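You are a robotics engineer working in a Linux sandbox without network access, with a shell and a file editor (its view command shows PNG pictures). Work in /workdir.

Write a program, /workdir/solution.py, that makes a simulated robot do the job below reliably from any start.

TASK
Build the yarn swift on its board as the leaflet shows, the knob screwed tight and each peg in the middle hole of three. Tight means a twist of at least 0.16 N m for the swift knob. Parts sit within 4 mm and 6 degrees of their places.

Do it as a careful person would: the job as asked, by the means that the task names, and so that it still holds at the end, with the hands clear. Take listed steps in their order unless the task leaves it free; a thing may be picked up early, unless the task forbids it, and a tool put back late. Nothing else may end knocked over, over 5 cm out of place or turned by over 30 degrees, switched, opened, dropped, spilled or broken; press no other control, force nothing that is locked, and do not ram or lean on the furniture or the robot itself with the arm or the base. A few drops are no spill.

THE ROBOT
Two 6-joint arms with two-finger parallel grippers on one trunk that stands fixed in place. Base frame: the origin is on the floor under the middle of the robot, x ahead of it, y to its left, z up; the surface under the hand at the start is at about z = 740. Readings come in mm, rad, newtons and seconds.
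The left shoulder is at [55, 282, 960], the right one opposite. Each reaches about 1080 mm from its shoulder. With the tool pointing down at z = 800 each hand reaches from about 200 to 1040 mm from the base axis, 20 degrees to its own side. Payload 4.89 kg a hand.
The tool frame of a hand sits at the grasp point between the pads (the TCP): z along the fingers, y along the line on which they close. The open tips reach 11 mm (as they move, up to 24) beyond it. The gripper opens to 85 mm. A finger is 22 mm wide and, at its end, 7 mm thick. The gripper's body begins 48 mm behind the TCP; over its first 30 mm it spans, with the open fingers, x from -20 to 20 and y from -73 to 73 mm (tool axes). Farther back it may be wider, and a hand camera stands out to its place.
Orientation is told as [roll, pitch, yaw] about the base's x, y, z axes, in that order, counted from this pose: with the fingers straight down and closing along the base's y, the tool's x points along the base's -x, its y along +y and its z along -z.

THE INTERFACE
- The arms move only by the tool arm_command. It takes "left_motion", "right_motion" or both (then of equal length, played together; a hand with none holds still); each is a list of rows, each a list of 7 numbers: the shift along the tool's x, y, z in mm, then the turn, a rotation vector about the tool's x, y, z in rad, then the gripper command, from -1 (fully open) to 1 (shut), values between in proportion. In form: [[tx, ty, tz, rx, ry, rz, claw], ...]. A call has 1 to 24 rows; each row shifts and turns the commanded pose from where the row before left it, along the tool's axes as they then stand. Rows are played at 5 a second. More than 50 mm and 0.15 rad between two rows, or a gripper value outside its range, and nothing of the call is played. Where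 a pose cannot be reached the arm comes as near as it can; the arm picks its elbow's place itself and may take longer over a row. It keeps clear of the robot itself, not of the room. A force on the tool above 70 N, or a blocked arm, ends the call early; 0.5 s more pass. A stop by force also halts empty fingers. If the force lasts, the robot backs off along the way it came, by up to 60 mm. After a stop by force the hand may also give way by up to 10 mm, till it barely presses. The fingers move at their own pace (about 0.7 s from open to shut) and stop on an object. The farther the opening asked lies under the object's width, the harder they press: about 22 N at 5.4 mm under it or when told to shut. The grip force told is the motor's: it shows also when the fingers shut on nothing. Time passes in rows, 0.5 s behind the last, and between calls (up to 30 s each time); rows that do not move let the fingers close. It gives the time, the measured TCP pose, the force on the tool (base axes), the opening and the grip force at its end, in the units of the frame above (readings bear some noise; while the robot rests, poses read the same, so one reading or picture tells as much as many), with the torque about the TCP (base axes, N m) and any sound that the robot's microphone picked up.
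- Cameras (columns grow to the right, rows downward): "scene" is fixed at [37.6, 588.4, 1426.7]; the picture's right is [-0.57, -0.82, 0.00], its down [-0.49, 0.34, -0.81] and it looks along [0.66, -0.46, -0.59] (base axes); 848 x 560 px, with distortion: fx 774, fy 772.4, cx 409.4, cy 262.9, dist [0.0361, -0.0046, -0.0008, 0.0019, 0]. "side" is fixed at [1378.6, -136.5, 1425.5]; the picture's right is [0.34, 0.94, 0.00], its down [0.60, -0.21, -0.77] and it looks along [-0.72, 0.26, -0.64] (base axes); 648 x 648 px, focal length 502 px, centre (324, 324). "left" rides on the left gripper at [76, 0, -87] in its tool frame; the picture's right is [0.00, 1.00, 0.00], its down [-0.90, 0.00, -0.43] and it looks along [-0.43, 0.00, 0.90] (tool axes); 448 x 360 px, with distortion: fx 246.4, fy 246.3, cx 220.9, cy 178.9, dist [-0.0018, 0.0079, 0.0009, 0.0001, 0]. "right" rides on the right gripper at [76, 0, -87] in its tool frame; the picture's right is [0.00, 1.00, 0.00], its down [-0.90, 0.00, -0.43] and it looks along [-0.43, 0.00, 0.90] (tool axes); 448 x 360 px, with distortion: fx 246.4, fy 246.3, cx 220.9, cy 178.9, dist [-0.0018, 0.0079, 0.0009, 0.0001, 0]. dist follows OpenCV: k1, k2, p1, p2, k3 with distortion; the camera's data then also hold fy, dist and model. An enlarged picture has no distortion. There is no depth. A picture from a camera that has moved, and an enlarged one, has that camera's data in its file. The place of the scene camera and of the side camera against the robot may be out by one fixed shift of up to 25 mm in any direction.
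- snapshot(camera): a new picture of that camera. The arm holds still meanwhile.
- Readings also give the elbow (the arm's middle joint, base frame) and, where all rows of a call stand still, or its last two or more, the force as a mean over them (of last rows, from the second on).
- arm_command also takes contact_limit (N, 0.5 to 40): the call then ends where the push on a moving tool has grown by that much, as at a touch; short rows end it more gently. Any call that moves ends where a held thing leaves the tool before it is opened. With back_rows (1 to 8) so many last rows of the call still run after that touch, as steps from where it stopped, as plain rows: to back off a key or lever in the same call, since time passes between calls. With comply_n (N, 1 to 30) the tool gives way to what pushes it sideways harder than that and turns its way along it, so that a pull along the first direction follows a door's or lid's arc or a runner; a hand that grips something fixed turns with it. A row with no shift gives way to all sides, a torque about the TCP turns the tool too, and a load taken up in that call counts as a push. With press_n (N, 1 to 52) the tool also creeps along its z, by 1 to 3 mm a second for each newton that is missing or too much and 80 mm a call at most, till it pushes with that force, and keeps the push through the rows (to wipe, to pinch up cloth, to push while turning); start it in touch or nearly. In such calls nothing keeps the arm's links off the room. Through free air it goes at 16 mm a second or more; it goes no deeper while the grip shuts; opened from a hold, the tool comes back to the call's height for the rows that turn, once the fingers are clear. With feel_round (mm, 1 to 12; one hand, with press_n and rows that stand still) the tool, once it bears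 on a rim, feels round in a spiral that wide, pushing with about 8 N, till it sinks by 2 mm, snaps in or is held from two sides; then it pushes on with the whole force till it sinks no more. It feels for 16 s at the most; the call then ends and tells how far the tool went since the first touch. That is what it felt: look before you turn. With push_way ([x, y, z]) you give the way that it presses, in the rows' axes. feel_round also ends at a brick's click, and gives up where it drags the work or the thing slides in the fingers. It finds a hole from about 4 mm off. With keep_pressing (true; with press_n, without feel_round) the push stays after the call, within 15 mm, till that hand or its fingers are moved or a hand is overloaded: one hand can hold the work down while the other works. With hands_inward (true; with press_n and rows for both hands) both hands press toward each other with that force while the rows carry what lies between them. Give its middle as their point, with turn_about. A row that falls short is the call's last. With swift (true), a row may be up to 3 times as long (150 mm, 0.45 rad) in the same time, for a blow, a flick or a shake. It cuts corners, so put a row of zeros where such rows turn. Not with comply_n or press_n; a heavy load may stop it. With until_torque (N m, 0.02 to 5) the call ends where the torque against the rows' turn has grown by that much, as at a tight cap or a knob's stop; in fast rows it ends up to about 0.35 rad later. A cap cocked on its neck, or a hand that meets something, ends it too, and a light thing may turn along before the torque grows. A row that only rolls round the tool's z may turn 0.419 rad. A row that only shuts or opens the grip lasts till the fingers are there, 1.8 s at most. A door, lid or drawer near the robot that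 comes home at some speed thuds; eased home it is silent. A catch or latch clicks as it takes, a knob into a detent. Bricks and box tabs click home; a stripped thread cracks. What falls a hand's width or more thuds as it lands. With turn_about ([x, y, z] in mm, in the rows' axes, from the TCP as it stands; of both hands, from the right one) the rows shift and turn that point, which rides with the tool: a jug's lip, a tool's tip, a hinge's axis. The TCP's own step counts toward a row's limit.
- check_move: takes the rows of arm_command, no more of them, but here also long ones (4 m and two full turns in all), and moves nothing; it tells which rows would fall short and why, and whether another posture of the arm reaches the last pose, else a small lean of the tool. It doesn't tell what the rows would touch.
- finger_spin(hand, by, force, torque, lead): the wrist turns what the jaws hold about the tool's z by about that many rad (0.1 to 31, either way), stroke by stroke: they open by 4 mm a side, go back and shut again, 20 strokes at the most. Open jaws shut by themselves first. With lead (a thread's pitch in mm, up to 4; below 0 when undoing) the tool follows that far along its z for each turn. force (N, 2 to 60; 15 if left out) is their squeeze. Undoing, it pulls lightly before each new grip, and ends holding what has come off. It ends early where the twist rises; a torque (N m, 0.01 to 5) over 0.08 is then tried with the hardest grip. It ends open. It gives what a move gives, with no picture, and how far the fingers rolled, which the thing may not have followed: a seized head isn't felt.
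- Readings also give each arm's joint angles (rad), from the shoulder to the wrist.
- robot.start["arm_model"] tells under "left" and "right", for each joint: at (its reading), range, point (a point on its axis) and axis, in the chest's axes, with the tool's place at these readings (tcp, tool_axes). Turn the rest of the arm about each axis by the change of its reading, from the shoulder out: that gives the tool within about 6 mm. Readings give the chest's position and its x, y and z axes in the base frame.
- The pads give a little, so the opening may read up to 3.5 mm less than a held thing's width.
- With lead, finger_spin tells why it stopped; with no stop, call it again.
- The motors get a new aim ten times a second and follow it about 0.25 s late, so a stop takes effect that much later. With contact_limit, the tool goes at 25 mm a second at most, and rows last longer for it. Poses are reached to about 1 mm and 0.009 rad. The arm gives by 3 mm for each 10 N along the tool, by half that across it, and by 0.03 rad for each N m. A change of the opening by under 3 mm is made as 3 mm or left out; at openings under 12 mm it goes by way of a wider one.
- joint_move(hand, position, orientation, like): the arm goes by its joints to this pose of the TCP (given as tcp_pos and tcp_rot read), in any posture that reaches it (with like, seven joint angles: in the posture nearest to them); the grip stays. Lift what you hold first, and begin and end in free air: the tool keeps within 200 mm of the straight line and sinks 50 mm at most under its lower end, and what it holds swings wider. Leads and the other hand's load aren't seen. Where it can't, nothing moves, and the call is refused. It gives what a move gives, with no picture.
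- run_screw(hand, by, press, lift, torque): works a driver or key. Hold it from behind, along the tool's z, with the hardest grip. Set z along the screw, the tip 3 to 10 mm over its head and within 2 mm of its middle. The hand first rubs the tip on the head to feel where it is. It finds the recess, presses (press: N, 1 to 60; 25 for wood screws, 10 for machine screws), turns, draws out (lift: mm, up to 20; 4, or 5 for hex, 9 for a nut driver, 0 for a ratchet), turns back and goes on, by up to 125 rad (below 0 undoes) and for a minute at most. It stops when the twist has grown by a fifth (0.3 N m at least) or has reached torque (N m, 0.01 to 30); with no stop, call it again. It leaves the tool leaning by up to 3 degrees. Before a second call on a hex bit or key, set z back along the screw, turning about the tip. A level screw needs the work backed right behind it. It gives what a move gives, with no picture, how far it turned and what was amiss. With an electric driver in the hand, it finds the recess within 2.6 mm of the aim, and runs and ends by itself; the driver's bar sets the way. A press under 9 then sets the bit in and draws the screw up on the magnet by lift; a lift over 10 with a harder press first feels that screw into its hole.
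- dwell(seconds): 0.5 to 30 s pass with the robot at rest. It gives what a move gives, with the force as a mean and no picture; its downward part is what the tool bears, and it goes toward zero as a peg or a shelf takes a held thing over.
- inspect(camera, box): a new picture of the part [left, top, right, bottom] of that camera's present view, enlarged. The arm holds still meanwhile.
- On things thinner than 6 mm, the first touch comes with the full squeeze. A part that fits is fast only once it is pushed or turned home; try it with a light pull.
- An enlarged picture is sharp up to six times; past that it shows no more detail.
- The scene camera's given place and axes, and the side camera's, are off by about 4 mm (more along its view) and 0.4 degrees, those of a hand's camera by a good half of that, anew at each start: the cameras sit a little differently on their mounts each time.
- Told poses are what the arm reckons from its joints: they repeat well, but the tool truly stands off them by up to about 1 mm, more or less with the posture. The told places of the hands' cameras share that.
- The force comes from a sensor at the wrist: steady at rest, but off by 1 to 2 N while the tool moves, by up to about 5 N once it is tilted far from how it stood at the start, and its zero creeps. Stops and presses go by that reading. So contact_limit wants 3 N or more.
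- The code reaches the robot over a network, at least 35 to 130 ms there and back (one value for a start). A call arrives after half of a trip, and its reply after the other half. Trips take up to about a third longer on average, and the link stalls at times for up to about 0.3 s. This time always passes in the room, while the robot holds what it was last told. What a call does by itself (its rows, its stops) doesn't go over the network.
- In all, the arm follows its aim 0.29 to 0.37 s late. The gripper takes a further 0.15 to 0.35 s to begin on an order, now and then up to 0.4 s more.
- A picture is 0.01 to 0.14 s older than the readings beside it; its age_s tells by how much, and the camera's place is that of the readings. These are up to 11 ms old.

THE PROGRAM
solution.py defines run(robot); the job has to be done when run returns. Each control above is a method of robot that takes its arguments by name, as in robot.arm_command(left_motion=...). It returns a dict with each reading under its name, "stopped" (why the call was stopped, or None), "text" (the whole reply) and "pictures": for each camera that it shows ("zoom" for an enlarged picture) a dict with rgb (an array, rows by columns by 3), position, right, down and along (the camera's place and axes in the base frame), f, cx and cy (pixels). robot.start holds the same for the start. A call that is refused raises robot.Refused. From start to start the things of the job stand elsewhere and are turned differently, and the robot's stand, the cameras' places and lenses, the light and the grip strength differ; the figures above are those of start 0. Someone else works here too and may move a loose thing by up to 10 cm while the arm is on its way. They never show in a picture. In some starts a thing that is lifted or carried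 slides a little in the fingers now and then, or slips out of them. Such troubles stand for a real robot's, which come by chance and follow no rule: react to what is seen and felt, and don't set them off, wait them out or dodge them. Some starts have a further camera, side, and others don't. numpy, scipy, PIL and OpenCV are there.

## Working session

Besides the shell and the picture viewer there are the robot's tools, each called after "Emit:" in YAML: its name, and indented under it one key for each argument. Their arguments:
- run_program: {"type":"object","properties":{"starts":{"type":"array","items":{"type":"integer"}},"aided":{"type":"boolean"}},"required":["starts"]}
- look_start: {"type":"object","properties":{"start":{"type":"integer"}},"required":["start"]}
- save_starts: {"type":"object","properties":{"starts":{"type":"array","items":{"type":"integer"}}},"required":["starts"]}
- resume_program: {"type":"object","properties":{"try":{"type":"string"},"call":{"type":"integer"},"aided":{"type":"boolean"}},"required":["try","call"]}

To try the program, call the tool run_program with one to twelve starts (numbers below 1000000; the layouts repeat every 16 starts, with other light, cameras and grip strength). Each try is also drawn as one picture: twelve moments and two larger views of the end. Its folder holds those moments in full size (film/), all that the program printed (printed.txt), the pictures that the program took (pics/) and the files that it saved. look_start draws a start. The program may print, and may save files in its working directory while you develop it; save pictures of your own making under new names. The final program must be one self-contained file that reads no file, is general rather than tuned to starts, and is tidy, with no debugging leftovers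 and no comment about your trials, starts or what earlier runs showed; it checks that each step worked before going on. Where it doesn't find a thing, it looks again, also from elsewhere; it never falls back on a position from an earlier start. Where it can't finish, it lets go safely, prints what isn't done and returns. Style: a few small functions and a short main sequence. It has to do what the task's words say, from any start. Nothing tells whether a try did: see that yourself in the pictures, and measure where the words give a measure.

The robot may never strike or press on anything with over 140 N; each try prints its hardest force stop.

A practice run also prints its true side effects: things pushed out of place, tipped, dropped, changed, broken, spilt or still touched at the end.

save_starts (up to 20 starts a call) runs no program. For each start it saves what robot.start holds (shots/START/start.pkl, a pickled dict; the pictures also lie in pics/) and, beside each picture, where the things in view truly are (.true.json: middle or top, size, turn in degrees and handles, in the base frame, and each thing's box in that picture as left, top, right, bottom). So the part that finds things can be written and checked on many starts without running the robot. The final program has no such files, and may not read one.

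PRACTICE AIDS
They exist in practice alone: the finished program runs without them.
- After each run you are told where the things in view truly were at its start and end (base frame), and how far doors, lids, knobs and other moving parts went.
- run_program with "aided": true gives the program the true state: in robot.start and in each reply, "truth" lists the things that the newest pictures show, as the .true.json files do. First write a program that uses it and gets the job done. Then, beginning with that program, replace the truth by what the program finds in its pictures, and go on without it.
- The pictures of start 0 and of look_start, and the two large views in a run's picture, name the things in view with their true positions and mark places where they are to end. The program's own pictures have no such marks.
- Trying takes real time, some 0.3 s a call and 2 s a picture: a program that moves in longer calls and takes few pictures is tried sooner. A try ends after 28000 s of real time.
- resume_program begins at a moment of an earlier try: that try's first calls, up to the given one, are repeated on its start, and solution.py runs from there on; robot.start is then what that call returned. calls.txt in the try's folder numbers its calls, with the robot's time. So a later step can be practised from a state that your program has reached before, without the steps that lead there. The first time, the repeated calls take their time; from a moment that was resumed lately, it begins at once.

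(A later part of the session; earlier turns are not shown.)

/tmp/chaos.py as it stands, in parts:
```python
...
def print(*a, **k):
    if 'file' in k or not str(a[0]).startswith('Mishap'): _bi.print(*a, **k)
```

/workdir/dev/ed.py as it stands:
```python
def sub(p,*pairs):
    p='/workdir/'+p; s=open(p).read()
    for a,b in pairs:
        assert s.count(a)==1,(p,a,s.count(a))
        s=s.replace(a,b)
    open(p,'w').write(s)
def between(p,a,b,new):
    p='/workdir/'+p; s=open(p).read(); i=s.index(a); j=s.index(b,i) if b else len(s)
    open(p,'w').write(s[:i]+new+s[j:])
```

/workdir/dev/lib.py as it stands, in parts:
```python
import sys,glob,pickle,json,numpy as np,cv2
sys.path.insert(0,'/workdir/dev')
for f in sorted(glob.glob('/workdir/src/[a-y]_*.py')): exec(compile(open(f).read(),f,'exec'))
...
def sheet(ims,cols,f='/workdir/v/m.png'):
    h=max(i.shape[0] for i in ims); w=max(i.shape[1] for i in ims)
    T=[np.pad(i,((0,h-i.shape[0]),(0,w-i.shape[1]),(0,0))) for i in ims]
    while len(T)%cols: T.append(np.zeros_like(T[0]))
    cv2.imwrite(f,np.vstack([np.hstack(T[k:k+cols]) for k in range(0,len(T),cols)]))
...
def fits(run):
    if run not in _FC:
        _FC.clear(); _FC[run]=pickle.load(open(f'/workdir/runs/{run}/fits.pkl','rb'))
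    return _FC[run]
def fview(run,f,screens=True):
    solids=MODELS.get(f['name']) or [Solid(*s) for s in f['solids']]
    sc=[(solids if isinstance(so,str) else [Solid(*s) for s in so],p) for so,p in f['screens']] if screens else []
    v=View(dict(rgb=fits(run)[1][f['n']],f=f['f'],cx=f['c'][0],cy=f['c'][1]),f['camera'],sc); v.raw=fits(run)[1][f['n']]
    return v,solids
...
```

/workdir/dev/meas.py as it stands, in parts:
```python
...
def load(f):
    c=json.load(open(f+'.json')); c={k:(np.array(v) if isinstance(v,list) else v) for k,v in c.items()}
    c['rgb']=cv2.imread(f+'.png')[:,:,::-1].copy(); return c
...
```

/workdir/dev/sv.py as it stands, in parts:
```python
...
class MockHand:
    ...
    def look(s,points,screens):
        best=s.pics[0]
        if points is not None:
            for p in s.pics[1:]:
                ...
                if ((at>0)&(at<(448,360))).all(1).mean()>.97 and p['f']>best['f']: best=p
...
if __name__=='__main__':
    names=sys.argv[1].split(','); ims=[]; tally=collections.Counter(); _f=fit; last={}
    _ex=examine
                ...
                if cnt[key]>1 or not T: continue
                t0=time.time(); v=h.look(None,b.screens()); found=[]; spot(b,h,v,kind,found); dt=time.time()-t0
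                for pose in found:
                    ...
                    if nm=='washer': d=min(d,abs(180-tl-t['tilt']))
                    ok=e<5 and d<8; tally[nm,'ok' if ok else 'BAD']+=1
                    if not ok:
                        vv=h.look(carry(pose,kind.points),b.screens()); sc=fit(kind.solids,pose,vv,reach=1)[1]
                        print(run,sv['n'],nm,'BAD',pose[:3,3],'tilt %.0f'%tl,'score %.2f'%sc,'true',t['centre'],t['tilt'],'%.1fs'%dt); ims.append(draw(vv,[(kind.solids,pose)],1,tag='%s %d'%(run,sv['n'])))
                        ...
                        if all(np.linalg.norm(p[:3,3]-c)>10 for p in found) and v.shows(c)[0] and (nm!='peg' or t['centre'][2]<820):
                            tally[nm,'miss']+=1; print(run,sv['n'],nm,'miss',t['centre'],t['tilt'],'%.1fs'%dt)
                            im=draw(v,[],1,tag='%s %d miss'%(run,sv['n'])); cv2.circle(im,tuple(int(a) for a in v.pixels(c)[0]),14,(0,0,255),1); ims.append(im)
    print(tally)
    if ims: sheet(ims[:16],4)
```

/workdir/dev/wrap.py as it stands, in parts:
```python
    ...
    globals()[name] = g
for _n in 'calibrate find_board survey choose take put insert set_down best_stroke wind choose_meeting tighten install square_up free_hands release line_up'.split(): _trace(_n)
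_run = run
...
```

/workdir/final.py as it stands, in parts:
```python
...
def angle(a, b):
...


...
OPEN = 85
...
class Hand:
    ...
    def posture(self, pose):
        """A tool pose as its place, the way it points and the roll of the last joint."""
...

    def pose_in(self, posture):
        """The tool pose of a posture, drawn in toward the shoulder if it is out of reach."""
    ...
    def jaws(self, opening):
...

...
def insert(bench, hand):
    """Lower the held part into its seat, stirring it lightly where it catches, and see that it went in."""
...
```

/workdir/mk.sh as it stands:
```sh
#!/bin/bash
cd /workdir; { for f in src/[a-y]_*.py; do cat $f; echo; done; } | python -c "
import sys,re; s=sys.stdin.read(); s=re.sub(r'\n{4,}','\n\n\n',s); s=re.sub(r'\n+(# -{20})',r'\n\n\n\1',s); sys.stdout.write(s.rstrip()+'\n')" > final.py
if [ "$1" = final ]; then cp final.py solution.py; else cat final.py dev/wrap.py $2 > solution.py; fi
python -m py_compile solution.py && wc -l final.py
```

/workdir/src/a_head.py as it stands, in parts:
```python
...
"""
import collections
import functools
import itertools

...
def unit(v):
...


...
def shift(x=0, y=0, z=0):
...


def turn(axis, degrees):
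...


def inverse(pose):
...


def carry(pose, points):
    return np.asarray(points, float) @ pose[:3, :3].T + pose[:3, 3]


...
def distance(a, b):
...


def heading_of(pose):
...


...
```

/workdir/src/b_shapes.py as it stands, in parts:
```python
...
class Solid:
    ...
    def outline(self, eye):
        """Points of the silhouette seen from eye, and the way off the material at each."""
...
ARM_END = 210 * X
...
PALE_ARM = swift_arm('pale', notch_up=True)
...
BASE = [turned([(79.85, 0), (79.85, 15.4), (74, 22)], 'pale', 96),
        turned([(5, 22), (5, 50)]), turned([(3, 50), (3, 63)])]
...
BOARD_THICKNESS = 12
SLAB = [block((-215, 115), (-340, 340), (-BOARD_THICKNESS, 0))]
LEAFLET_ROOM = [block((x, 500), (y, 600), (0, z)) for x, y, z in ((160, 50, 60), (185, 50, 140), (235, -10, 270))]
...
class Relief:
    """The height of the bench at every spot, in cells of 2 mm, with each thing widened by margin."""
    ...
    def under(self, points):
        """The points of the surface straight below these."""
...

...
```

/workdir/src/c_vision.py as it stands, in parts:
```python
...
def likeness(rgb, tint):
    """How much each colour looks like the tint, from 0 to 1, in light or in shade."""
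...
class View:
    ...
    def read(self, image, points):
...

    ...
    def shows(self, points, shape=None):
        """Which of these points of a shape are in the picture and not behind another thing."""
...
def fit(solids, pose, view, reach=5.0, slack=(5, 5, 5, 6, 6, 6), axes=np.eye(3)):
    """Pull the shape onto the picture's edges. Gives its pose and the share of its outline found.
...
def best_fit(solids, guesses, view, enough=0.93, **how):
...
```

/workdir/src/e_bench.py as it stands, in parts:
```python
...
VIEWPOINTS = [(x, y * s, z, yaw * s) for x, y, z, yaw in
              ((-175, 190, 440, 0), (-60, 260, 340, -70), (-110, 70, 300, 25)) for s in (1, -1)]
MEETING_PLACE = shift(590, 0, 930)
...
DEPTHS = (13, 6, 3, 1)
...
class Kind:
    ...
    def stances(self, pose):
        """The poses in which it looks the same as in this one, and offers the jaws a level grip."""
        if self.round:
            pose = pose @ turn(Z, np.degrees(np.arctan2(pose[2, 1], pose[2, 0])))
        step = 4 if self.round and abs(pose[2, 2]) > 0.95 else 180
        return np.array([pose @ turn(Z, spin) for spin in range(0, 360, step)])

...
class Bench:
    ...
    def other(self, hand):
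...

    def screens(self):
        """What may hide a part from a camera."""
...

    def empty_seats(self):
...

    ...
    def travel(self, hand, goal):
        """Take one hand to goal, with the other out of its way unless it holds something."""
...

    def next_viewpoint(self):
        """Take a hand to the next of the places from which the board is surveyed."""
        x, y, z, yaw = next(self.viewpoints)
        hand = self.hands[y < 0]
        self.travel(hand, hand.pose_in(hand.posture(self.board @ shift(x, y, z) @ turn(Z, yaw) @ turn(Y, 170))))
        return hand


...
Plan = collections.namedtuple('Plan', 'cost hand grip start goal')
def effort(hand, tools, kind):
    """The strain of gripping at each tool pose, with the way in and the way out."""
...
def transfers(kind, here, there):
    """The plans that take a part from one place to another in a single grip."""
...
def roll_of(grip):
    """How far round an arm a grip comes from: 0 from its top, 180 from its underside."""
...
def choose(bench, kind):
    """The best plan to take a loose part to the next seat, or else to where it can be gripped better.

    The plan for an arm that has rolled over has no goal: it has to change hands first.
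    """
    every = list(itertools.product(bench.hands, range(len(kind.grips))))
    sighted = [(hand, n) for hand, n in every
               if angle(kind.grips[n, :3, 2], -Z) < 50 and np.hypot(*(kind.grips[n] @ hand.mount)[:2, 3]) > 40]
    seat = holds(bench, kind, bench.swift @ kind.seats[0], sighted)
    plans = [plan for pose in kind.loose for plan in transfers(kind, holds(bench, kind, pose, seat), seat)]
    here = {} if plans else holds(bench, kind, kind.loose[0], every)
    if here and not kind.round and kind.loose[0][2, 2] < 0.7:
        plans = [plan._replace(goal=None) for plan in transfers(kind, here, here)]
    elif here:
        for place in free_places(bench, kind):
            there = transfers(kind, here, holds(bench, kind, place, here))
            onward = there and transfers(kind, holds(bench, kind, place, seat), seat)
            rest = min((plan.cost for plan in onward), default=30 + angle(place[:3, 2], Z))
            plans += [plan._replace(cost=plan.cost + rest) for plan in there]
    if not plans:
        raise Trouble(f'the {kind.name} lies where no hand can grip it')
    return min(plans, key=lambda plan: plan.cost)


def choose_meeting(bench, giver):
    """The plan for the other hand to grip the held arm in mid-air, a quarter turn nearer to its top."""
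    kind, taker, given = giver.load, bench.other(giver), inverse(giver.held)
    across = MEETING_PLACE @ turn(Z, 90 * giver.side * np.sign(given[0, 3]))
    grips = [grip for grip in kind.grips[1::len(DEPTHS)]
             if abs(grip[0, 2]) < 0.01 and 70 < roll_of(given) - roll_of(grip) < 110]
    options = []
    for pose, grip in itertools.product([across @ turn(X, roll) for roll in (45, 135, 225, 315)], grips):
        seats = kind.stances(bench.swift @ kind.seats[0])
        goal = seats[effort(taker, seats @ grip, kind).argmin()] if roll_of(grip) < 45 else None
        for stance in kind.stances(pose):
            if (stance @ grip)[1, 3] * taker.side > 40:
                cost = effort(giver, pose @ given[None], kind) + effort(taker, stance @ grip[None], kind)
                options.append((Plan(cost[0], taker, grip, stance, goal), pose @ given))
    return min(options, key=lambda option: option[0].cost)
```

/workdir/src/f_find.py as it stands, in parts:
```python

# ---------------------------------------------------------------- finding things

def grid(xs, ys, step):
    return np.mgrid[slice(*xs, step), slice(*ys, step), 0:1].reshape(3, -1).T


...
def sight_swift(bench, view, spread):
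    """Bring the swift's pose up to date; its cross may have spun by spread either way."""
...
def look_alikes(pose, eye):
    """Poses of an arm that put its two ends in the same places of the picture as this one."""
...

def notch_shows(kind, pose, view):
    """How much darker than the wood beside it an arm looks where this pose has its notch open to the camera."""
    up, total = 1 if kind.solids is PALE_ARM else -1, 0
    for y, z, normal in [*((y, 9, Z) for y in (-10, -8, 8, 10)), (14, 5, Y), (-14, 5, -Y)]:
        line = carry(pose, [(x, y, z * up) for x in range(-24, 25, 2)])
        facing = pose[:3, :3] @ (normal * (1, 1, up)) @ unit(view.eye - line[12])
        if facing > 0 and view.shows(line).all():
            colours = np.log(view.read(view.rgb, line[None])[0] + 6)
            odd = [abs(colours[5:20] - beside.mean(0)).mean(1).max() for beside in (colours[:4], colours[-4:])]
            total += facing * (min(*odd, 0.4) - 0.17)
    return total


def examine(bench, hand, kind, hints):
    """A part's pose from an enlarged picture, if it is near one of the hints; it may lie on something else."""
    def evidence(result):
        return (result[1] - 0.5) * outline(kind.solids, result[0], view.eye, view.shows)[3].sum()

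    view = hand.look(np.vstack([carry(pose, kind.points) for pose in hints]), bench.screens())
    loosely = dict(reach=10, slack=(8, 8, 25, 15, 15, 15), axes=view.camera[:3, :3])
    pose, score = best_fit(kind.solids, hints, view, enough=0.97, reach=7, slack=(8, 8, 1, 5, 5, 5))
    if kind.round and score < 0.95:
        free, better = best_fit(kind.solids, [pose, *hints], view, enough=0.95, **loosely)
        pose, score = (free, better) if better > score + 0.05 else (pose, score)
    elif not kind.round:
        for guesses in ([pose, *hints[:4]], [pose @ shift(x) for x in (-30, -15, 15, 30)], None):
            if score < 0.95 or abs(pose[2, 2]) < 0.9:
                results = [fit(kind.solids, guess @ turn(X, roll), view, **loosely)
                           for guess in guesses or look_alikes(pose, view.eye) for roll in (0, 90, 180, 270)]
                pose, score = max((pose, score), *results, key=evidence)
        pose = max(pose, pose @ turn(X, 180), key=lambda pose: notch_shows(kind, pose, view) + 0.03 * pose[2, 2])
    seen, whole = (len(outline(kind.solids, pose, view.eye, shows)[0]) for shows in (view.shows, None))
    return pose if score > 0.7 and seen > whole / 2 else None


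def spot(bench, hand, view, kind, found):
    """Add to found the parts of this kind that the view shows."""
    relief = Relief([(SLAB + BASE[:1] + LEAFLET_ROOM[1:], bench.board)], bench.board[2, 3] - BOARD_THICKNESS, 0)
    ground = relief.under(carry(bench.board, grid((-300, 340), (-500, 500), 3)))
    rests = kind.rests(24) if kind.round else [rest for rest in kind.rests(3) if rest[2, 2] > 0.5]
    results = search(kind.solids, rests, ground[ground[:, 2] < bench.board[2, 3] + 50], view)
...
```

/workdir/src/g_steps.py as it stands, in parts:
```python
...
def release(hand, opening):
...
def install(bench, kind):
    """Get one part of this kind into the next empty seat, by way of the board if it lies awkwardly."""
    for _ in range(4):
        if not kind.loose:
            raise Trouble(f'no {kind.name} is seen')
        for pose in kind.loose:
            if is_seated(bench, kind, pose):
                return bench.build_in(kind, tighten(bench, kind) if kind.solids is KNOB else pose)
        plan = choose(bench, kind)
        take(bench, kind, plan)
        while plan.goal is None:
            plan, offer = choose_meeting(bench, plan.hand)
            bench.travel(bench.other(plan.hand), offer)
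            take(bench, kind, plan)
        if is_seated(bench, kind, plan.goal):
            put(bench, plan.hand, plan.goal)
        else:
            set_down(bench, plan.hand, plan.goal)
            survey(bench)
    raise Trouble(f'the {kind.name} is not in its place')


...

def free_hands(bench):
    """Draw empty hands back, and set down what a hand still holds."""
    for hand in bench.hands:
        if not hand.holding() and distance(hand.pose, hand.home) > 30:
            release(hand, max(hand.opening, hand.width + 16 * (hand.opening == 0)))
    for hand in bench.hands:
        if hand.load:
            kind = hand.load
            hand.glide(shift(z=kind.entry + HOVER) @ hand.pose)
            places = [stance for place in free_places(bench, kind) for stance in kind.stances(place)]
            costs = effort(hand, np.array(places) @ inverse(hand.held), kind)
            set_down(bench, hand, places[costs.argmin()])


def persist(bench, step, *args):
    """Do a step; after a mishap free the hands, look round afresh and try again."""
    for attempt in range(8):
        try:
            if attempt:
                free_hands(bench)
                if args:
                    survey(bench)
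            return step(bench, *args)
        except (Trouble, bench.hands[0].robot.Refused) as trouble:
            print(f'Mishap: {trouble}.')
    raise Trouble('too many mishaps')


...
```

View /workdir/v/m.png

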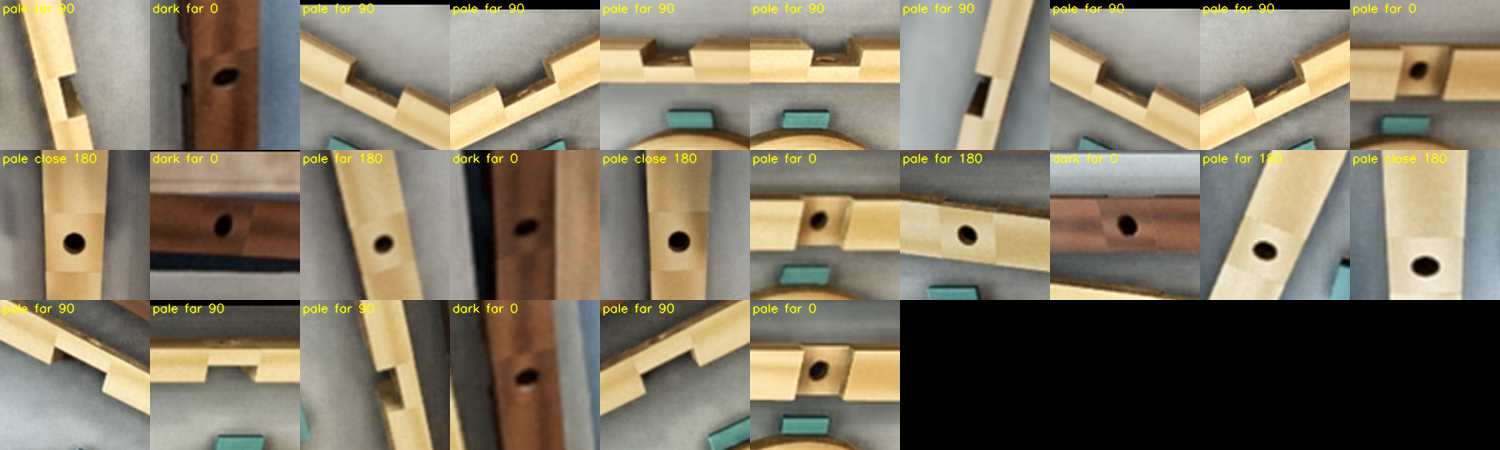

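```bash
cd /workdir/dev && export OMP_NUM_THREADS=1 OPENBLAS_NUM_THREADS=1 && cat > /tmp/e.py <<'EOF'
import sys; sys.path.insert(0,'/workdir/dev')
from ed import *
between('src/f_find.py','def notch_shows(',None,'''def notch_shows(kind, pose, view):
    """How much an arm looks unlike plain wood where this pose has its notch open to the camera."""
    up, total = 1 if kind.solids is PALE_ARM else -1, 0
    for y, z, normal in [*((y, 9, Z) for y in (-10, -8.5, 8.5, 10)), (14, 5, Y), (-14, 5, -Y)]:
        line = carry(pose, [(x, y, z * up) for x in range(-24, 25, 2)])
        facing = pose[:3, :3] @ (normal * (1, 1, up)) @ unit(view.eye - line[12])
        if facing > 0 and view.shows(line).all():
            colours = np.log(view.read(view.rgb, line[None])[0] + 6)
            odd = [abs(colours[5:20] - beside.mean(0)).mean(1).max() for beside in (colours[:4], colours[-4:])]
            total += facing * (min(*odd, 0.55) - 0.25)
    return total


def fit_round(kind, hints, view):
    """The pose and score of a round part near the hints; it may lie on something else."""
    flat = best_fit(kind.solids, hints, view, enough=0.97, reach=7, slack=(8, 8, 1, 5, 5, 5))
    if flat[1] > 0.95:
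        return flat
    free = best_fit(kind.solids, [flat[0], *hints], view, enough=0.95, axes=view.camera[:3, :3], **LOOSELY)
    return free if free[1] > flat[1] + 0.05 else flat


def fit_arm(kind, hints, view):
    """The pose and score of an arm near the hints; it may have rolled over or lean on something."""
    def evidence(result):
        return (result[1] - 0.5) * outline(kind.solids, result[0], view.eye, view.shows)[3].sum()

    rolled = [shift(z=5 * (roll % 180 > 0)) @ hint @ turn(X, roll) for hint in hints[:4] for roll in (0, 90, 270)]
    best = max((fit(kind.solids, guess, view, reach=7, slack=(8, 8, 1, 1, 1, 5)) for guess in rolled), key=evidence)
    for stage in range(3):
        pose, score = best
        if score > 0.92 and abs(pose[2, 2]) > 0.9 or not shows_enough(kind, pose, view):
            break
        guesses = [pose @ shift(x) for x in (-40, -20, 20, 40)] if stage == 1 else look_alikes(pose, view.eye)
        free = max((fit(kind.solids, guess @ turn(X, roll), view, axes=view.camera[:3, :3], **LOOSELY)
                    for guess in guesses for roll in (0, 90, 180, 270)), key=evidence)
        best = free if evidence(free) > 1.1 * evidence(best) else best
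    pose, score = best
    return max(pose, pose @ turn(X, 180), key=lambda pose: notch_shows(kind, pose, view) + 0.05 * pose[2, 2]), score


def shows_enough(kind, pose, view):
    seen, whole = (len(outline(kind.solids, pose, view.eye, shows)[0]) for shows in (view.shows, None))
    return seen > whole / 2 and (kind.round or view.shows(carry(pose, [ARM_END, -ARM_END]) + 9 * Z).all())


def examine(bench, hand, kind, hints):
    """A part's pose from an enlarged picture, and a score for how far that can be trusted."""
    view = hand.look(np.vstack([carry(pose, kind.points) for pose in hints]), bench.screens())
    pose, score = (fit_round if kind.round else fit_arm)(kind, hints, view)
    clearance = carry(pose, kind.points)[:, 2].min() - bench.board[2, 3] + BOARD_THICKNESS
    return pose, score * (1 if -6 < clearance < 85 and shows_enough(kind, pose, view) else LIKELY)


def distinct(sightings, least):
    """The poses of the sightings that score this much, the best first and no part twice."""
    poses = []
    for pose, score in sorted(sightings, key=lambda sighting: -sighting[1]):
        if score > least and all(distance(pose, other) > 12 for other in poses):
            poses.append(pose)
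    return poses


def spot(bench, hand, view, kind, sightings):
    """Add to the sightings the parts of this kind that the view seems to show."""
    relief = Relief([(SLAB + BASE[:1] + LEAFLET_ROOM[1:], bench.board)], bench.board[2, 3] - BOARD_THICKNESS, 0)
    ground = relief.under(carry(bench.board, grid((-340, 340), (-500, 500), 3)))
    rests = kind.rests(24) if kind.round else [rest for rest in kind.rests(3) if rest[2, 2] > 0.5]
    results = search(kind.solids, rests, ground[ground[:, 2] < bench.board[2, 3] + 50], view)
    hints = [pose for score, pose in sorted(results, key=lambda result: -result[0]) if score > 0.15]
    if kind is bench.empty_seats()[0]:
        hints.insert(0, bench.swift @ kind.seats[0])
    tried = distinct(sightings, SURE)
    for hint in hints:
        sure = len(distinct(sightings, SURE))
        if sure >= len(kind.seats) or len(tried) > sure + 3:
            break
        if all(distance(hint, pose) > 2 * kind.width for pose in tried):
            tried.append(hint)
            near = [pose for pose in hints if distance(hint, pose) < 2 * kind.width]
            sightings.append(examine(bench, hand, kind, near[:18]))


def survey(bench):
    """Look from one place after another, and closer where in doubt, till every loose part has been seen."""
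    sightings, doubts, visited = {kind: [] for kind in bench.empty_seats()}, [], []

    def missing():
        return [kind for kind in sightings if len(distinct(sightings[kind], SURE)) < len(kind.seats)]

    for _ in range(2 * len(VIEWPOINTS)):
        visited += doubts[:1]
        hand = bench.visit(doubts[0]) if doubts else bench.next_viewpoint()
        view = hand.look(None, bench.screens())
        if not bench.kinds[1].seats and not doubts:
            sight_swift(bench, view, 90)
            view.screens[1:] = bench.screens()
        for kind in missing():
            spot(bench, hand, view, kind, sightings[kind])
        if not missing():
            break
        doubts = [pose for kind in missing() for pose in distinct(sightings[kind], POSSIBLE)[:len(kind.seats)]
                  if all(distance(pose, other) > 30 for other in visited + distinct(sightings[kind], SURE))]
    for kind in sightings:
        kind.loose = distinct(sightings[kind], LIKELY)[:len(kind.seats)]
''')
sub('src/f_find.py',("def grid(","SURE, LIKELY, POSSIBLE = 0.87, 0.7, 0.42\nLOOSELY = dict(reach=10, slack=(8, 8, 25, 15, 15, 15))\n\n\ndef grid("))
between('src/e_bench.py','    def next_viewpoint(','# ------','''    def look_from(self, x, y, z, yaw):
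        """Take the nearer hand, open, to this place over the board."""
        hand = self.hands[int(y < 0)]
        self.travel(hand, hand.pose_in(hand.posture(self.board @ shift(x, y, z) @ turn(Z, yaw) @ turn(Y, 170))))
        hand.jaws(OPEN)
        return hand

    def next_viewpoint(self):
        return self.look_from(*next(self.viewpoints))

    def visit(self, pose):
        """Take a hand to where a part at pose lies close before its camera and across the picture."""
        pose = inverse(self.board) @ pose
        try:
            return self.look_from(*pose[:2, 3], 220, heading_of(pose) % 180 - 90)
        except Trouble:
            return self.next_viewpoint()


''')
s=open('/workdir/dev/sv.py').read()
s=s.replace("found=[]; spot(b,h,v,kind,found); dt=time.time()-t0","S=[]; spot(b,h,v,kind,S); dt=time.time()-t0; found=distinct(S,SURE); SC={id(p):sc for p,sc in S}")
s=s.replace("sc=fit(kind.solids,pose,vv,reach=1)[1]","sc=SC[id(pose)]")
s=s.replace("ok=e<5 and d<8","ok=e<6 and d<16")
s=s.replace("""                            tally[nm,'miss']+=1;""","""                            D=distinct(S,POSSIBLE)[:len(kind.seats)]; de=min([np.linalg.norm(p[:3,3]-c) for p in D],default=999)
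                            whole=kind.round or v.shows(carry(shift(*c[0])@turn(Z,t['yaw']),[ARM_END,-ARM_END])+9*Z).all()
                            if not whole: tally[nm,'partial','doubt' if de<130 else 'none']+=1; continue
                            print('  doubt off %.0f'%de,['%.2f'%sc for p,sc in S],end=' '); tally[nm,'miss']+=1;""")
s=s.replace("if ims: sheet(ims[:16],4)","if ims: sheet(ims[:12],4,'/workdir/v/m_%s.png'%names[0])")
s=s.replace("names=sys.argv[1]","""import hashlib
    _search=search
    def search(solids,rests,ground,view):
        key='/tmp/sc_'+hashlib.md5(view.rgb.tobytes()+str((len(rests),solids[0].tint,len(solids))).encode()).hexdigest()
        if not os.path.exists(key): pickle.dump(_search(solids,rests,ground,view),open(key,'wb'))
        return pickle.load(open(key,'rb'))
    import lib; lib.search=search
    names=sys.argv[1]""")
open('/workdir/dev/sv.py','w').write(s)
sub('src/a_head.py',("    return np.asarray(points, float) @ pose[:3, :3].T + pose[:3, 3]","    return (np.reshape(points, (-1, 3)) @ pose[:3, :3].T + pose[:3, 3]).reshape(np.shape(points))"))
EOF
python /tmp/e.py; (python -u sv.py pale 012 > /tmp/pale.txt 2>&1 &) ; python -u sv.py dark 012 > /tmp/dark.txt 2>&1; sleep 60; cat /tmp/pale.txt /tmp/dark.txt
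```

```text
012_start12 63 pale BAD [632.45 -22.25 758.26] tilt 164 score 0.94 true [631.0, -21.0, 761.0] 180 14.2s
  doubt off 1 ['0.62', '0.57', '0.51', '0.52'] 012_start1 96 dark miss [566.0, -62.0, 749.0] 0 4.6s
  doubt off 49 ['0.67', '0.83', '0.73'] 012_start12 63 dark miss [575.0, -40.0, 761.0] 0 13.9s
  doubt off 40 ['0.69', '0.77'] 012_start7 65 dark miss [675.0, -40.0, 761.0] 0 8.0s
Counter({('dark', 'partial', 'doubt'): 31, ('dark', 'ok'): 16, ('dark', 'miss'): 3, ('dark', 'partial', 'none'): 3})
```

```bash
cd /workdir && cat /tmp/pale.txt | cut -c1-200; grep -n "choose_meeting" runs/012_start7/log.txt | head; awk '$1>405 && $1<440' runs/012_start7/log.txt | cut -c1-330 | head -30
```

```text
012_start12 63 pale BAD [632.45 -22.25 758.26] tilt 164 score 0.94 true [631.0, -21.0, 761.0] 180 14.2s
  doubt off 11 ['0.87', '0.87', '0.37', '0.73'] 012_start14 54 pale miss [825.0, -42.0, 790.0] 131 19.8s
012_start14 64 pale BAD [801.01 -41.35 830.5 ] tilt 125 score 0.90 true [825.0, -42.0, 790.0] 131 8.1s
122: 218.5 > choose_meeting right
134: 236.6 > choose_meeting left
230: 413.0 > choose_meeting right
 406.0    cmd r 23  [688.3, -14.0, 830.2] w 44.0 f [0.3, 1.3, 1.8] mz 0.02 q4 1.15 q7 -1.24  
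 406.0   fit#68 dark 0.71 [671.  -44.4 766.4] tilt 103.7 hd 90.2 moved [-3.7 -4.2  0. ] err [-4.  -4.4  5.4] true tilt 0 yaw -90.0
 407.6    cmd r 2  [683.2, -15.6, 815.6] w 44.0 f [0.7, 1.8, 2.3] mz 0.06 q4 1.17 q7 -1.24  
 409.8    cmd r 8 {'contact_limit': 6} [676.0, -14.5, 786.4] w 44.0 f [0.6, 0.9, 1.6] mz 0.04 q4 1.22 q7 -1.23  
 411.5    cmd r 2  [676.0, -14.4, 787.1] w 28.8 f [-0.1, 0.5, 3.9] mz 0.1 q4 1.21 q7 -1.23  
 413.0    cmd r 4  [676.1, -14.3, 822.7] w 28.8 f [0.4, 1.3, 0.1] mz 0.02 q4 1.19 q7 -1.23  
 413.0 > choose_meeting right
 418.6    cmd r 24  [596.5, -26.7, 918.6] w 28.8 f [0.8, -3.3, -0.8] mz 0.25 q4 1.88 q7 1.36  
 421.1    cmd r 9  [574.6, -29.8, 944.9] w 28.8 f [0.9, -3.3, -1.0] mz 0.34 q4 1.98 q7 2.06  
 421.1 > take dark arm
 422.2    cmd l 2  [449.0, 418.9, 1099.5] w 44.5 f [0.3, 0.2, -0.3] mz 0.01 q4 1.94 q7 -0.34  
 428.1    cmd l 24  [505.4, 200.3, 1225.5] w 44.5 f [-0.8, 0.2, -0.9] mz 0.06 q4 2.36 q7 0.52  
 430.8    cmd l 24  [532.5, 101.7, 1228.4] w 44.5 f [-0.6, -0.6, -0.2] mz 0.19 q4 1.93 q7 0.91  ['left hand out of reach, approached as far as the arm can: row 10 (row 10: joint 4 at its end (1 is at the shoulder); short by 8.0 mm and 0.07 rad)']
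 431.7    cmd l 1  [532.4, 101.9, 1228.4] w 44.5 f [-0.5, -0.4, 0.0] mz 0.17 q4 1.93 q7 0.91  
 431.7 ! take the left hand was stopped on its way
 431.7 ! install the left hand was stopped on its way
 431.7 > free_hands
 432.8    cmd l 2  [532.4, 101.9, 1228.4] w 44.5 f [-0.6, -0.7, -0.2] mz 0.2 q4 1.93 q7 0.91  
 432.8 > release left
 433.9    cmd l 2  [532.4, 101.9, 1228.4] w 44.5 f [-0.7, -0.6, 0.0] mz 0.2 q4 1.93 q7 0.91  
 434.8    cmd l 3  [529.1, 102.0, 1226.0] w 44.5 f [-0.5, -1.0, -0.2] mz 0.25 q4 1.94 q7 0.91  ['left hand out of reach, approached as far as the arm can: row 1 (row 1: joint 4 at its end (1 is at the shoulder); short by 20.0 mm and 0.0 rad)']
 434.8 ! release the left hand was stopped on its way
 434.8 ! free_hands the left hand was stopped on its way
 434.8 > free_hands
 435.8    cmd l 2  [529.2, 102.1, 1226.1] w 44.5 f [-0.7, -0.8, -0.3] mz 0.23 q4 1.94 q7 0.91  
 435.8 > release left
 436.9    cmd l 2  [529.2, 102.1, 1226.1] w 44.5 f [-0.6, -0.9, -0.2] mz 0.24 q4 1.94 q7 0.91  
 437.8    cmd l 3  [526.4, 101.2, 1225.3] w 44.5 f [-0.4, -0.5, -0.2] mz 0.19 q4 1.94 q7 0.91  ['left hand out of reach, approached as far as the arm can: row 1 (row 1: joint 4 at its end (1 is at the shoulder); short by 20.0 mm and 0.0 rad)']
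 437.8 ! release the left hand was stopped on its way
 437.8 ! free_hands the left hand was stopped on its way
```

```bash
cd /workdir && cat dev/p5.py; sed -n 1,25p dev/p1.py; cat /tmp/pale.txt | tail -3 | cut -c1-200; python - <<'EOF'
import pickle,numpy as np
s=pickle.load(open('/workdir/shots/0/start.pkl','rb'))
m=s['arm_model']['left']
for k,v in m.items(): print(k,np.round(np.array(v),3).tolist())
EOF
sed -n 120,142p runs/012_start7/log.txt | cut -c1-170
```

```text
from p1 import *
b=fake(0); k=b.kinds[0]; k.loose=[]; s=k.seats.pop(0); b.built+=[Solid(carry(s,o.corners),o.tint,o.hollow) for o in k.solids]
P=b.kinds[1]
for roll,z in ((90,766),(-90,766),(180,761)):
    P.loose=[shift(630,11,z)@turn(Z,90)@turn(X,roll)]; t=time.time(); p=choose(b,P); h=p.hand
    print(roll,h.name,'%.1f'%p.cost,p.grip[:3,3],desc(h,p.start@p.grip),'%.1fs'%(time.time()-t))
    while p.goal is None:
        h.load,h.held=P,inverse(p.grip); t=time.time()
        p,offer=choose_meeting(b,h); print('   offer',offer[:3,3],offer[:3,2],desc(h,offer),'| taker',(p.start@p.grip)[:3,3],(p.start@p.grip)[:3,2],desc(p.hand,p.start@p.grip),'%.1fs'%(time.time()-t)); h.load=None; h=p.hand
    print('   goal',desc(h,p.goal@p.grip))
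from lib import *
import time,types
def fake(n):
    r=types.SimpleNamespace(start=pickle.load(open(f'/workdir/shots/{n}/start.pkl','rb')))
    T={}
    for f in glob.glob(f'/workdir/shots/{n}/pics/*.true.json'):
        for t in json.load(open(f))['things']: T[t['name']]=t
    b=Bench(r); S=np.array(T['pale swift arm']['centre'])+[120,0,-9]; b.board=b.swift=shift(*S)
    W,P,D,K,G=b.kinds
    W.loose=[shift(*T['bearing washer']['centre'])]; P.loose=[shift(*T['pale swift arm']['centre'])@turn(Z,90)]
    t=T['dark swift arm']; D.loose=[shift(*t['centre'])@turn(Z,t['yaw'])@turn(X,-t['tilt'])]
    t=T['swift knob']; K.loose=[shift(*t['centre'])@turn(Z,{66:10,67:-10}.get(t['tilt'],0))@turn(Y,t['tilt'])]
    G.loose=[b.board@shift(x,y,45.5) for x in (0,-70) for y in (270,-270)]
    for h in b.hands: h.pose=h.home
    return b
def desc(h,T):
    j=h.joints(T[:3,3],T[:3,2]); return 'lean %2.0f roll %4.0f str %3.0f'%(angle(T[:3,2],-Z),np.degrees(h.posture(T)[6]),np.linalg.norm(j[2]-h.shoulder))
if __name__=='__main__':
  for n in map(int,sys.argv[1:]):
    b=fake(n); print('L',n,b.board[:3,3])
    for k in b.kinds:
        while k.seats:
            t=time.time()
            try: p=choose(b,k)
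            except Trouble as e: print('  !!',e); k.seats.pop(0); continue
  doubt off 11 ['0.87', '0.87', '0.37', '0.73'] 012_start14 54 pale miss [825.0, -42.0, 790.0] 131 19.8s
012_start14 64 pale BAD [801.01 -41.35 830.5 ] tilt 125 score 0.90 true [825.0, -42.0, 790.0] 131 8.1s
012_start14 67 pale BAD [823.28 -51.52 788.64] tilt 91 score 0.88 true [825.0, -42.0, 790.0] 131 10.0s
at [0.044, -0.12, 0.0, 1.818, 1.698, 1.576, 0.043]
range [[-2.967, 2.967], [-1.658, 1.955], [0.0, 0.0], [0.035, 2.862], [-1.152, 4.765], [-2.967, 2.967], [-3.054, 3.054]]
point [[60.0, 420.0, 0.0], [53.9, 282.1, 0.0], [53.9, 282.1, 0.0], [9.0, 415.2, 422.0], [397.4, 398.1, 372.1], [391.8, 271.3, 372.1], [491.8, 267.4, 272.2]]
axis [[0.0, 0.0, -1.0], [0.044, 0.999, 0.0], [0.0, 0.0, 0.0], [0.044, 0.999, 0.0], [-0.044, -0.999, 0.0], [0.999, -0.044, 0.0], [-0.0, -0.005, 1.0]]
 216.9    cmd r 2  [735.2, -85.7, 779.4] w 28.0 f [0.5, -0.2, 1.6] mz 0.02 q4 1.31 q7 -1.29  
 218.5    cmd r 5  [735.6, -85.9, 823.7] w 28.0 f [0.1, 0.4, -0.8] mz -0.02 q4 1.28 q7 -1.29  
 218.5 > choose_meeting right
 222.1    cmd r 14  [577.3, -44.6, 943.2] w 28.0 f [0.9, -3.6, -1.1] mz 0.37 q4 2.05 q7 -1.16  
 222.1 > take pale arm
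 223.6    cmd l 2  [450.4, 419.8, 1100.5] w 44.0 f [0.5, 0.3, 0.0] mz 0.0 q4 1.93 q7 -0.35  
 228.5    cmd l 21  [634.3, 45.9, 973.1] w 44.0 f [0.6, 0.7, 2.2] mz 0.08 q4 0.49 q7 -1.35  
 228.5   fit#38 pale 0.87 [587.   -0.2 930.4] tilt 135.4 hd -90.7 moved [-3.  -0.2  0.4] err [-2.  -1.2  0.4] true tilt 46 yaw -90.0
 229.9    cmd l 2  [622.4, 44.3, 963.8] w 44.0 f [1.3, 0.2, 1.1] mz 0.05 q4 0.57 q7 -1.34  
 232.1    cmd l 8 {'contact_limit': 6} [600.6, 44.3, 943.0] w 44.0 f [0.9, 0.6, 1.7] mz 0.09 q4 0.77 q7 -1.34  
 233.8    cmd l 2  [600.8, 44.4, 942.9] w 18.0 f [1.8, 1.0, 1.9] mz 0.17 q4 0.77 q7 -1.34  
 233.8 > release right
 235.3    cmd r 2  [577.1, -44.7, 943.4] w 44.5 f [1.2, -3.5, 0.0] mz 0.37 q4 2.05 q7 -1.16  
 236.6    cmd r 3  [545.4, -45.0, 975.0] w 44.5 f [1.4, -4.4, -0.6] mz 0.46 q4 2.09 q7 -1.13  
 236.6 > choose_meeting left
 241.3    cmd r 20  [449.9, -419.8, 1099.9] w 44.5 f [0.2, 0.3, 0.6] mz 0.0 q4 1.93 q7 -0.35  
 246.2    cmd l 21  [576.8, 45.1, 942.7] w 18.0 f [0.1, 0.2, -0.8] mz 0.01 q4 2.05 q7 -1.15  
 246.2 > take pale arm
 247.3    cmd r 2  [449.9, -419.8, 1099.8] w 44.5 f [1.0, 0.3, 0.8] mz 0.01 q4 1.93 q7 -0.35  
 252.3    cmd r 21  [634.0, -45.7, 973.0] w 44.5 f [0.8, 3.2, 2.9] mz 0.31 q4 0.48 q7 -1.35  
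 252.3   fit#39 pale 0.72 [589.2   0.9 931. ] tilt 44.1 hd 89.5 moved [-0.8  0.9  1. ] err [ 0.2 -0.1 -0. ] true tilt 135 yaw -91.0
 253.8    cmd r 2  [621.8, -43.2, 966.5] w 44.5 f [0.4, 2.9, 2.0] mz 0.26 q4 0.62 q7 -1.33  
 256.1    cmd r 8 {'contact_limit': 6} [602.2, -44.1, 944.0] w 44.5 f [1.7, 2.3, 1.9] mz 0.22 q4 0.80 q7 -1.31  Traceback (most recent call last):
    return bound(*args, **kwds)
numpy._core._exceptions._UFuncOutputCastingError: Cannot cast ufunc 'multiply' output from dtype('float64') to dtype('bool') with casting rule 'same_kind'

During handling of the above exception, another exception occurred:

Traceback (most recent call last):
  File "<stdin>", line 4, in <module>
numpy._core._exceptions._UFuncOutputCastingError: Cannot cast ufunc 'multiply' output from dtype('float64') to dtype('bool') with casting rule 'same_kind'
```

```bash
cd /workdir/dev && export OMP_NUM_THREADS=1 OPENBLAS_NUM_THREADS=1 && cat > /tmp/e.py <<'EOF'
import sys; sys.path.insert(0,'/workdir/dev')
from ed import *
sub('src/g_steps.py',("release(hand, max(hand.opening, hand.width + 16 * (hand.opening == 0)))","release(hand, hand.opening or hand.width + 16)"),
("""        free_hands(bench)
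    for hand in bench.hands:
        bench.travel(hand, hand.home)
""","""    with contextlib.suppress(Trouble):
        persist(bench, park)
"""),
("def persist(","""def park(bench):
    free_hands(bench)
    for hand in bench.hands:
        bench.travel(hand, hand.home)


def persist("""),
("""            plan, offer = choose_meeting(bench, plan.hand)
""","""            plan, offer = choose_meeting(bench, kind, plan.hand, plan.grip)
"""))
sub('src/a_head.py',("import collections\n","import collections\nimport contextlib\n"))
sub('src/e_bench.py',("""        step = 4 if self.round and abs(pose[2, 2]) > 0.95 else 180
""","""        step = 4 if self.round and abs(pose[2, 2]) > 0.8 else 180
"""),
("""        plans = [plan._replace(goal=None) for plan in transfers(kind, here, here)]
""","""        plans = [plan._replace(goal=None) for plan in transfers(kind, here, here)
                 if choose_meeting(bench, kind, plan.hand, plan.grip)[0].cost < np.inf]
"""))
between('src/e_bench.py','def choose_meeting(',None,'''def choose_meeting(bench, kind, giver, given):
    """How the other hand can take an arm over, a quarter turn nearer to its top, and where it is offered."""
    taker, across = bench.other(giver), MEETING_PLACE @ turn(Z, 90 * giver.side * np.sign(given[0, 3]))
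    grips = [grip for grip in kind.grips[1::len(DEPTHS)]
             if abs(grip[0, 2]) < 0.01 and 70 < roll_of(given) - roll_of(grip) < 110]
    options, seats = [(Plan(np.inf, *[None] * 4), None)], kind.stances(bench.swift @ kind.seats[0])
    for pose, grip in itertools.product([across @ turn(X, roll) for roll in (45, 135, 225, 315)], grips):
        for stance in kind.stances(pose):
            if (stance @ grip)[1, 3] * taker.side > 40 and max((stance @ grip)[2, 2], (pose @ given)[2, 2]) < 0:
                cost = effort(giver, pose @ given[None], kind) + effort(taker, stance @ grip[None], kind)
                goal = seats[effort(taker, seats @ grip, kind).argmin()] if roll_of(grip) < 45 else None
                options.append((Plan(cost[0], taker, grip, stance, goal), pose @ given))
    return min(options, key=lambda option: option[0].cost)
''')
s=open('/workdir/dev/p5.py').read().replace('choose_meeting(b,h)','choose_meeting(b,P,h,p.grip)').replace('((90,766),(-90,766),(180,761))','((90,766),(-90,766),(180,761),(130,775))')
open('/workdir/dev/p5.py','w').write(s)
sub('dev/wrap.py',(" wind choose_meeting "," wind "))
EOF
python /tmp/e.py; python p5.py; tail -2 /tmp/pale.txt; cd ..; ./mk.sh
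```

```text
90 left 5.4 [ 32.   -17.74   0.  ] lean  0 roll   63 str 612 3.3s
   offer [602.54  32.   942.54] [-0.71  0.   -0.71] lean 45 roll -104 str 762 | taker [577.46 -45.   942.54] [ 0.71 -0.   -0.71] lean 45 roll  -66 str 426 0.0s
   goal lean  0 roll  -71 str 689
-90 left 5.4 [32.   17.74 -0.  ] lean  0 roll   63 str 612 4.1s
   offer [577.46  32.   942.54] [ 0.71 -0.   -0.71] lean 45 roll -115 str 435 | taker [602.54 -45.   942.54] [-0.71  0.   -0.71] lean 45 roll  -77 str 756 0.0s
   goal lean  0 roll  -71 str 689
180 left 5.7 [-45.    -0.   -17.74] lean  0 roll   69 str 566 2.2s
   offer [577.46  45.   942.54] [ 0.71  0.   -0.71] lean 45 roll   66 str 426 | taker [602.54 -45.   942.54] [-0.71 -0.   -0.71] lean 45 roll  -77 str 756 0.0s
   offer [577.46 -45.   942.54] [ 0.71 -0.   -0.71] lean 45 roll  -66 str 426 | taker [602.54  45.   942.54] [-0.71  0.   -0.71] lean 45 roll   77 str 756 0.0s
   goal lean  0 roll   72 str 680
012_start14 67 pale BAD [823.28 -51.52 788.64] tilt 91 score 0.88 true [825.0, -42.0, 790.0] 131 10.0s
012_start14 110 pale BAD [625.26 -40.52 761.39] tilt 180 score 0.97 true [832.0, -42.0, 788.0] 156 16.5s
1204 final.pyTraceback (most recent call last):
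  File "/workdir/dev/p5.py", line 5, in <module>
    P.loose=[shift(630,11,z)@turn(Z,90)@turn(X,roll)]; t=time.time(); p=choose(b,P); h=p.hand
                                                                        ~~~~~~^^^^^
  File "/workdir/src/e_bench.py", line 211, in choose
    raise Trouble(f'the {kind.name} lies where no hand can grip it')
lib.Trouble: the pale arm lies where no hand can grip it
```

```bash
cd /workdir/dev && export OMP_NUM_THREADS=1 OPENBLAS_NUM_THREADS=1 && cat > q4.py <<'EOF'
from sv import *
R=collections.defaultdict(list)
for run in sorted(os.listdir('/workdir/runs')):
    if run[:3] not in('009','011','012') or not os.path.exists(f'/workdir/runs/{run}/fits.pkl'): continue
    done=set()
    for f in fits(run)[0]:
        if f['name'] in('pale','dark') and f.get('truth') and f['caller'] in('examine','spot') and (f['n'],f['name']) not in done:
            t=f['truth'][0]; done.add((f['n'],f['name']))
            T=shift(*t['centre'])@turn(Z,t['yaw'])
            v,s=fview(run,f); P=carry(T,[(x*q,0,5) for x in (40,60,80,130,170) for q in(1,-1)]); P=P[v.shows(P,s)]
            if len(P)<5: continue
            c=v.read(v.rgb,P[None])[0]; m=np.median(c,0); r,g,b=np.log(m+6)
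            R[f['name']].append((np.angle(r-g+1j*(g-b),deg=True),m.mean(),m.mean()/np.median(v.rgb.mean(2)),likeness(c,'pale').mean(),likeness(c,'dark').mean(),likeness(c,'pale').mean()-likeness(c,'dark').mean()))
for k,v in R.items(): print(k,len(v)); print(np.percentile(v,[0,2,50,98,100],axis=0))
run='012_start14'; sv=[s for s in pickle.load(open(f'/workdir/runs/{run}/surveys.pkl','rb')) if s['n']==110][0]
cv2.imwrite('/workdir/v/m.png',sv['rgb'][:,:,::-1])
EOF
python q4.py
```

```text
pale 251
[[ 58.73 141.75   0.98   0.55   0.01   0.55]
 [ 62.63 163.66   1.03   0.65   0.02   0.62]
 [ 68.36 199.84   1.18   0.87   0.05   0.82]
 [ 80.02 226.98   1.35   1.     0.11   0.94]
 [ 88.06 231.5    1.37   1.     0.23   0.95]]
dark 132
[[ 21.92  48.3    0.39   0.03   0.45  -0.85]
 [ 25.98  53.71   0.4    0.04   0.56  -0.84]
 [ 38.14  81.24   0.51   0.21   0.91  -0.72]
 [ 45.03 119.69   0.81   0.36   0.98  -0.41]
 [ 45.93 132.45   0.86   0.4    0.99  -0.34]]
```

View /workdir/v/m.png

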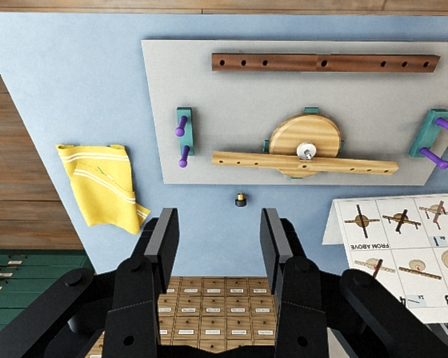

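```bash
cd /workdir/dev && export OMP_NUM_THREADS=1 OPENBLAS_NUM_THREADS=1 && cat > /tmp/e.py <<'EOF'
import sys; sys.path.insert(0,'/workdir/dev')
from ed import *
sub('src/f_find.py',("""    for stage in range(3):
""","""    wood = view.read(view.rgb, carry(best[0], np.linspace(-ARM_END, ARM_END, 30)[None]))
    if kind.solids[0].tint != max('pale', 'dark', key=lambda tint: likeness(wood, tint).mean()):
        return best[0], 0.0
    for stage in range(3):
"""))
EOF
python /tmp/e.py; cd ..; ./mk.sh; tail -1 /tmp/pale.txt
```

```text
1207 final.py
012_start14 110 pale BAD [625.26 -40.52 761.39] tilt 180 score 0.97 true [832.0, -42.0, 788.0] 156 16.5s
```

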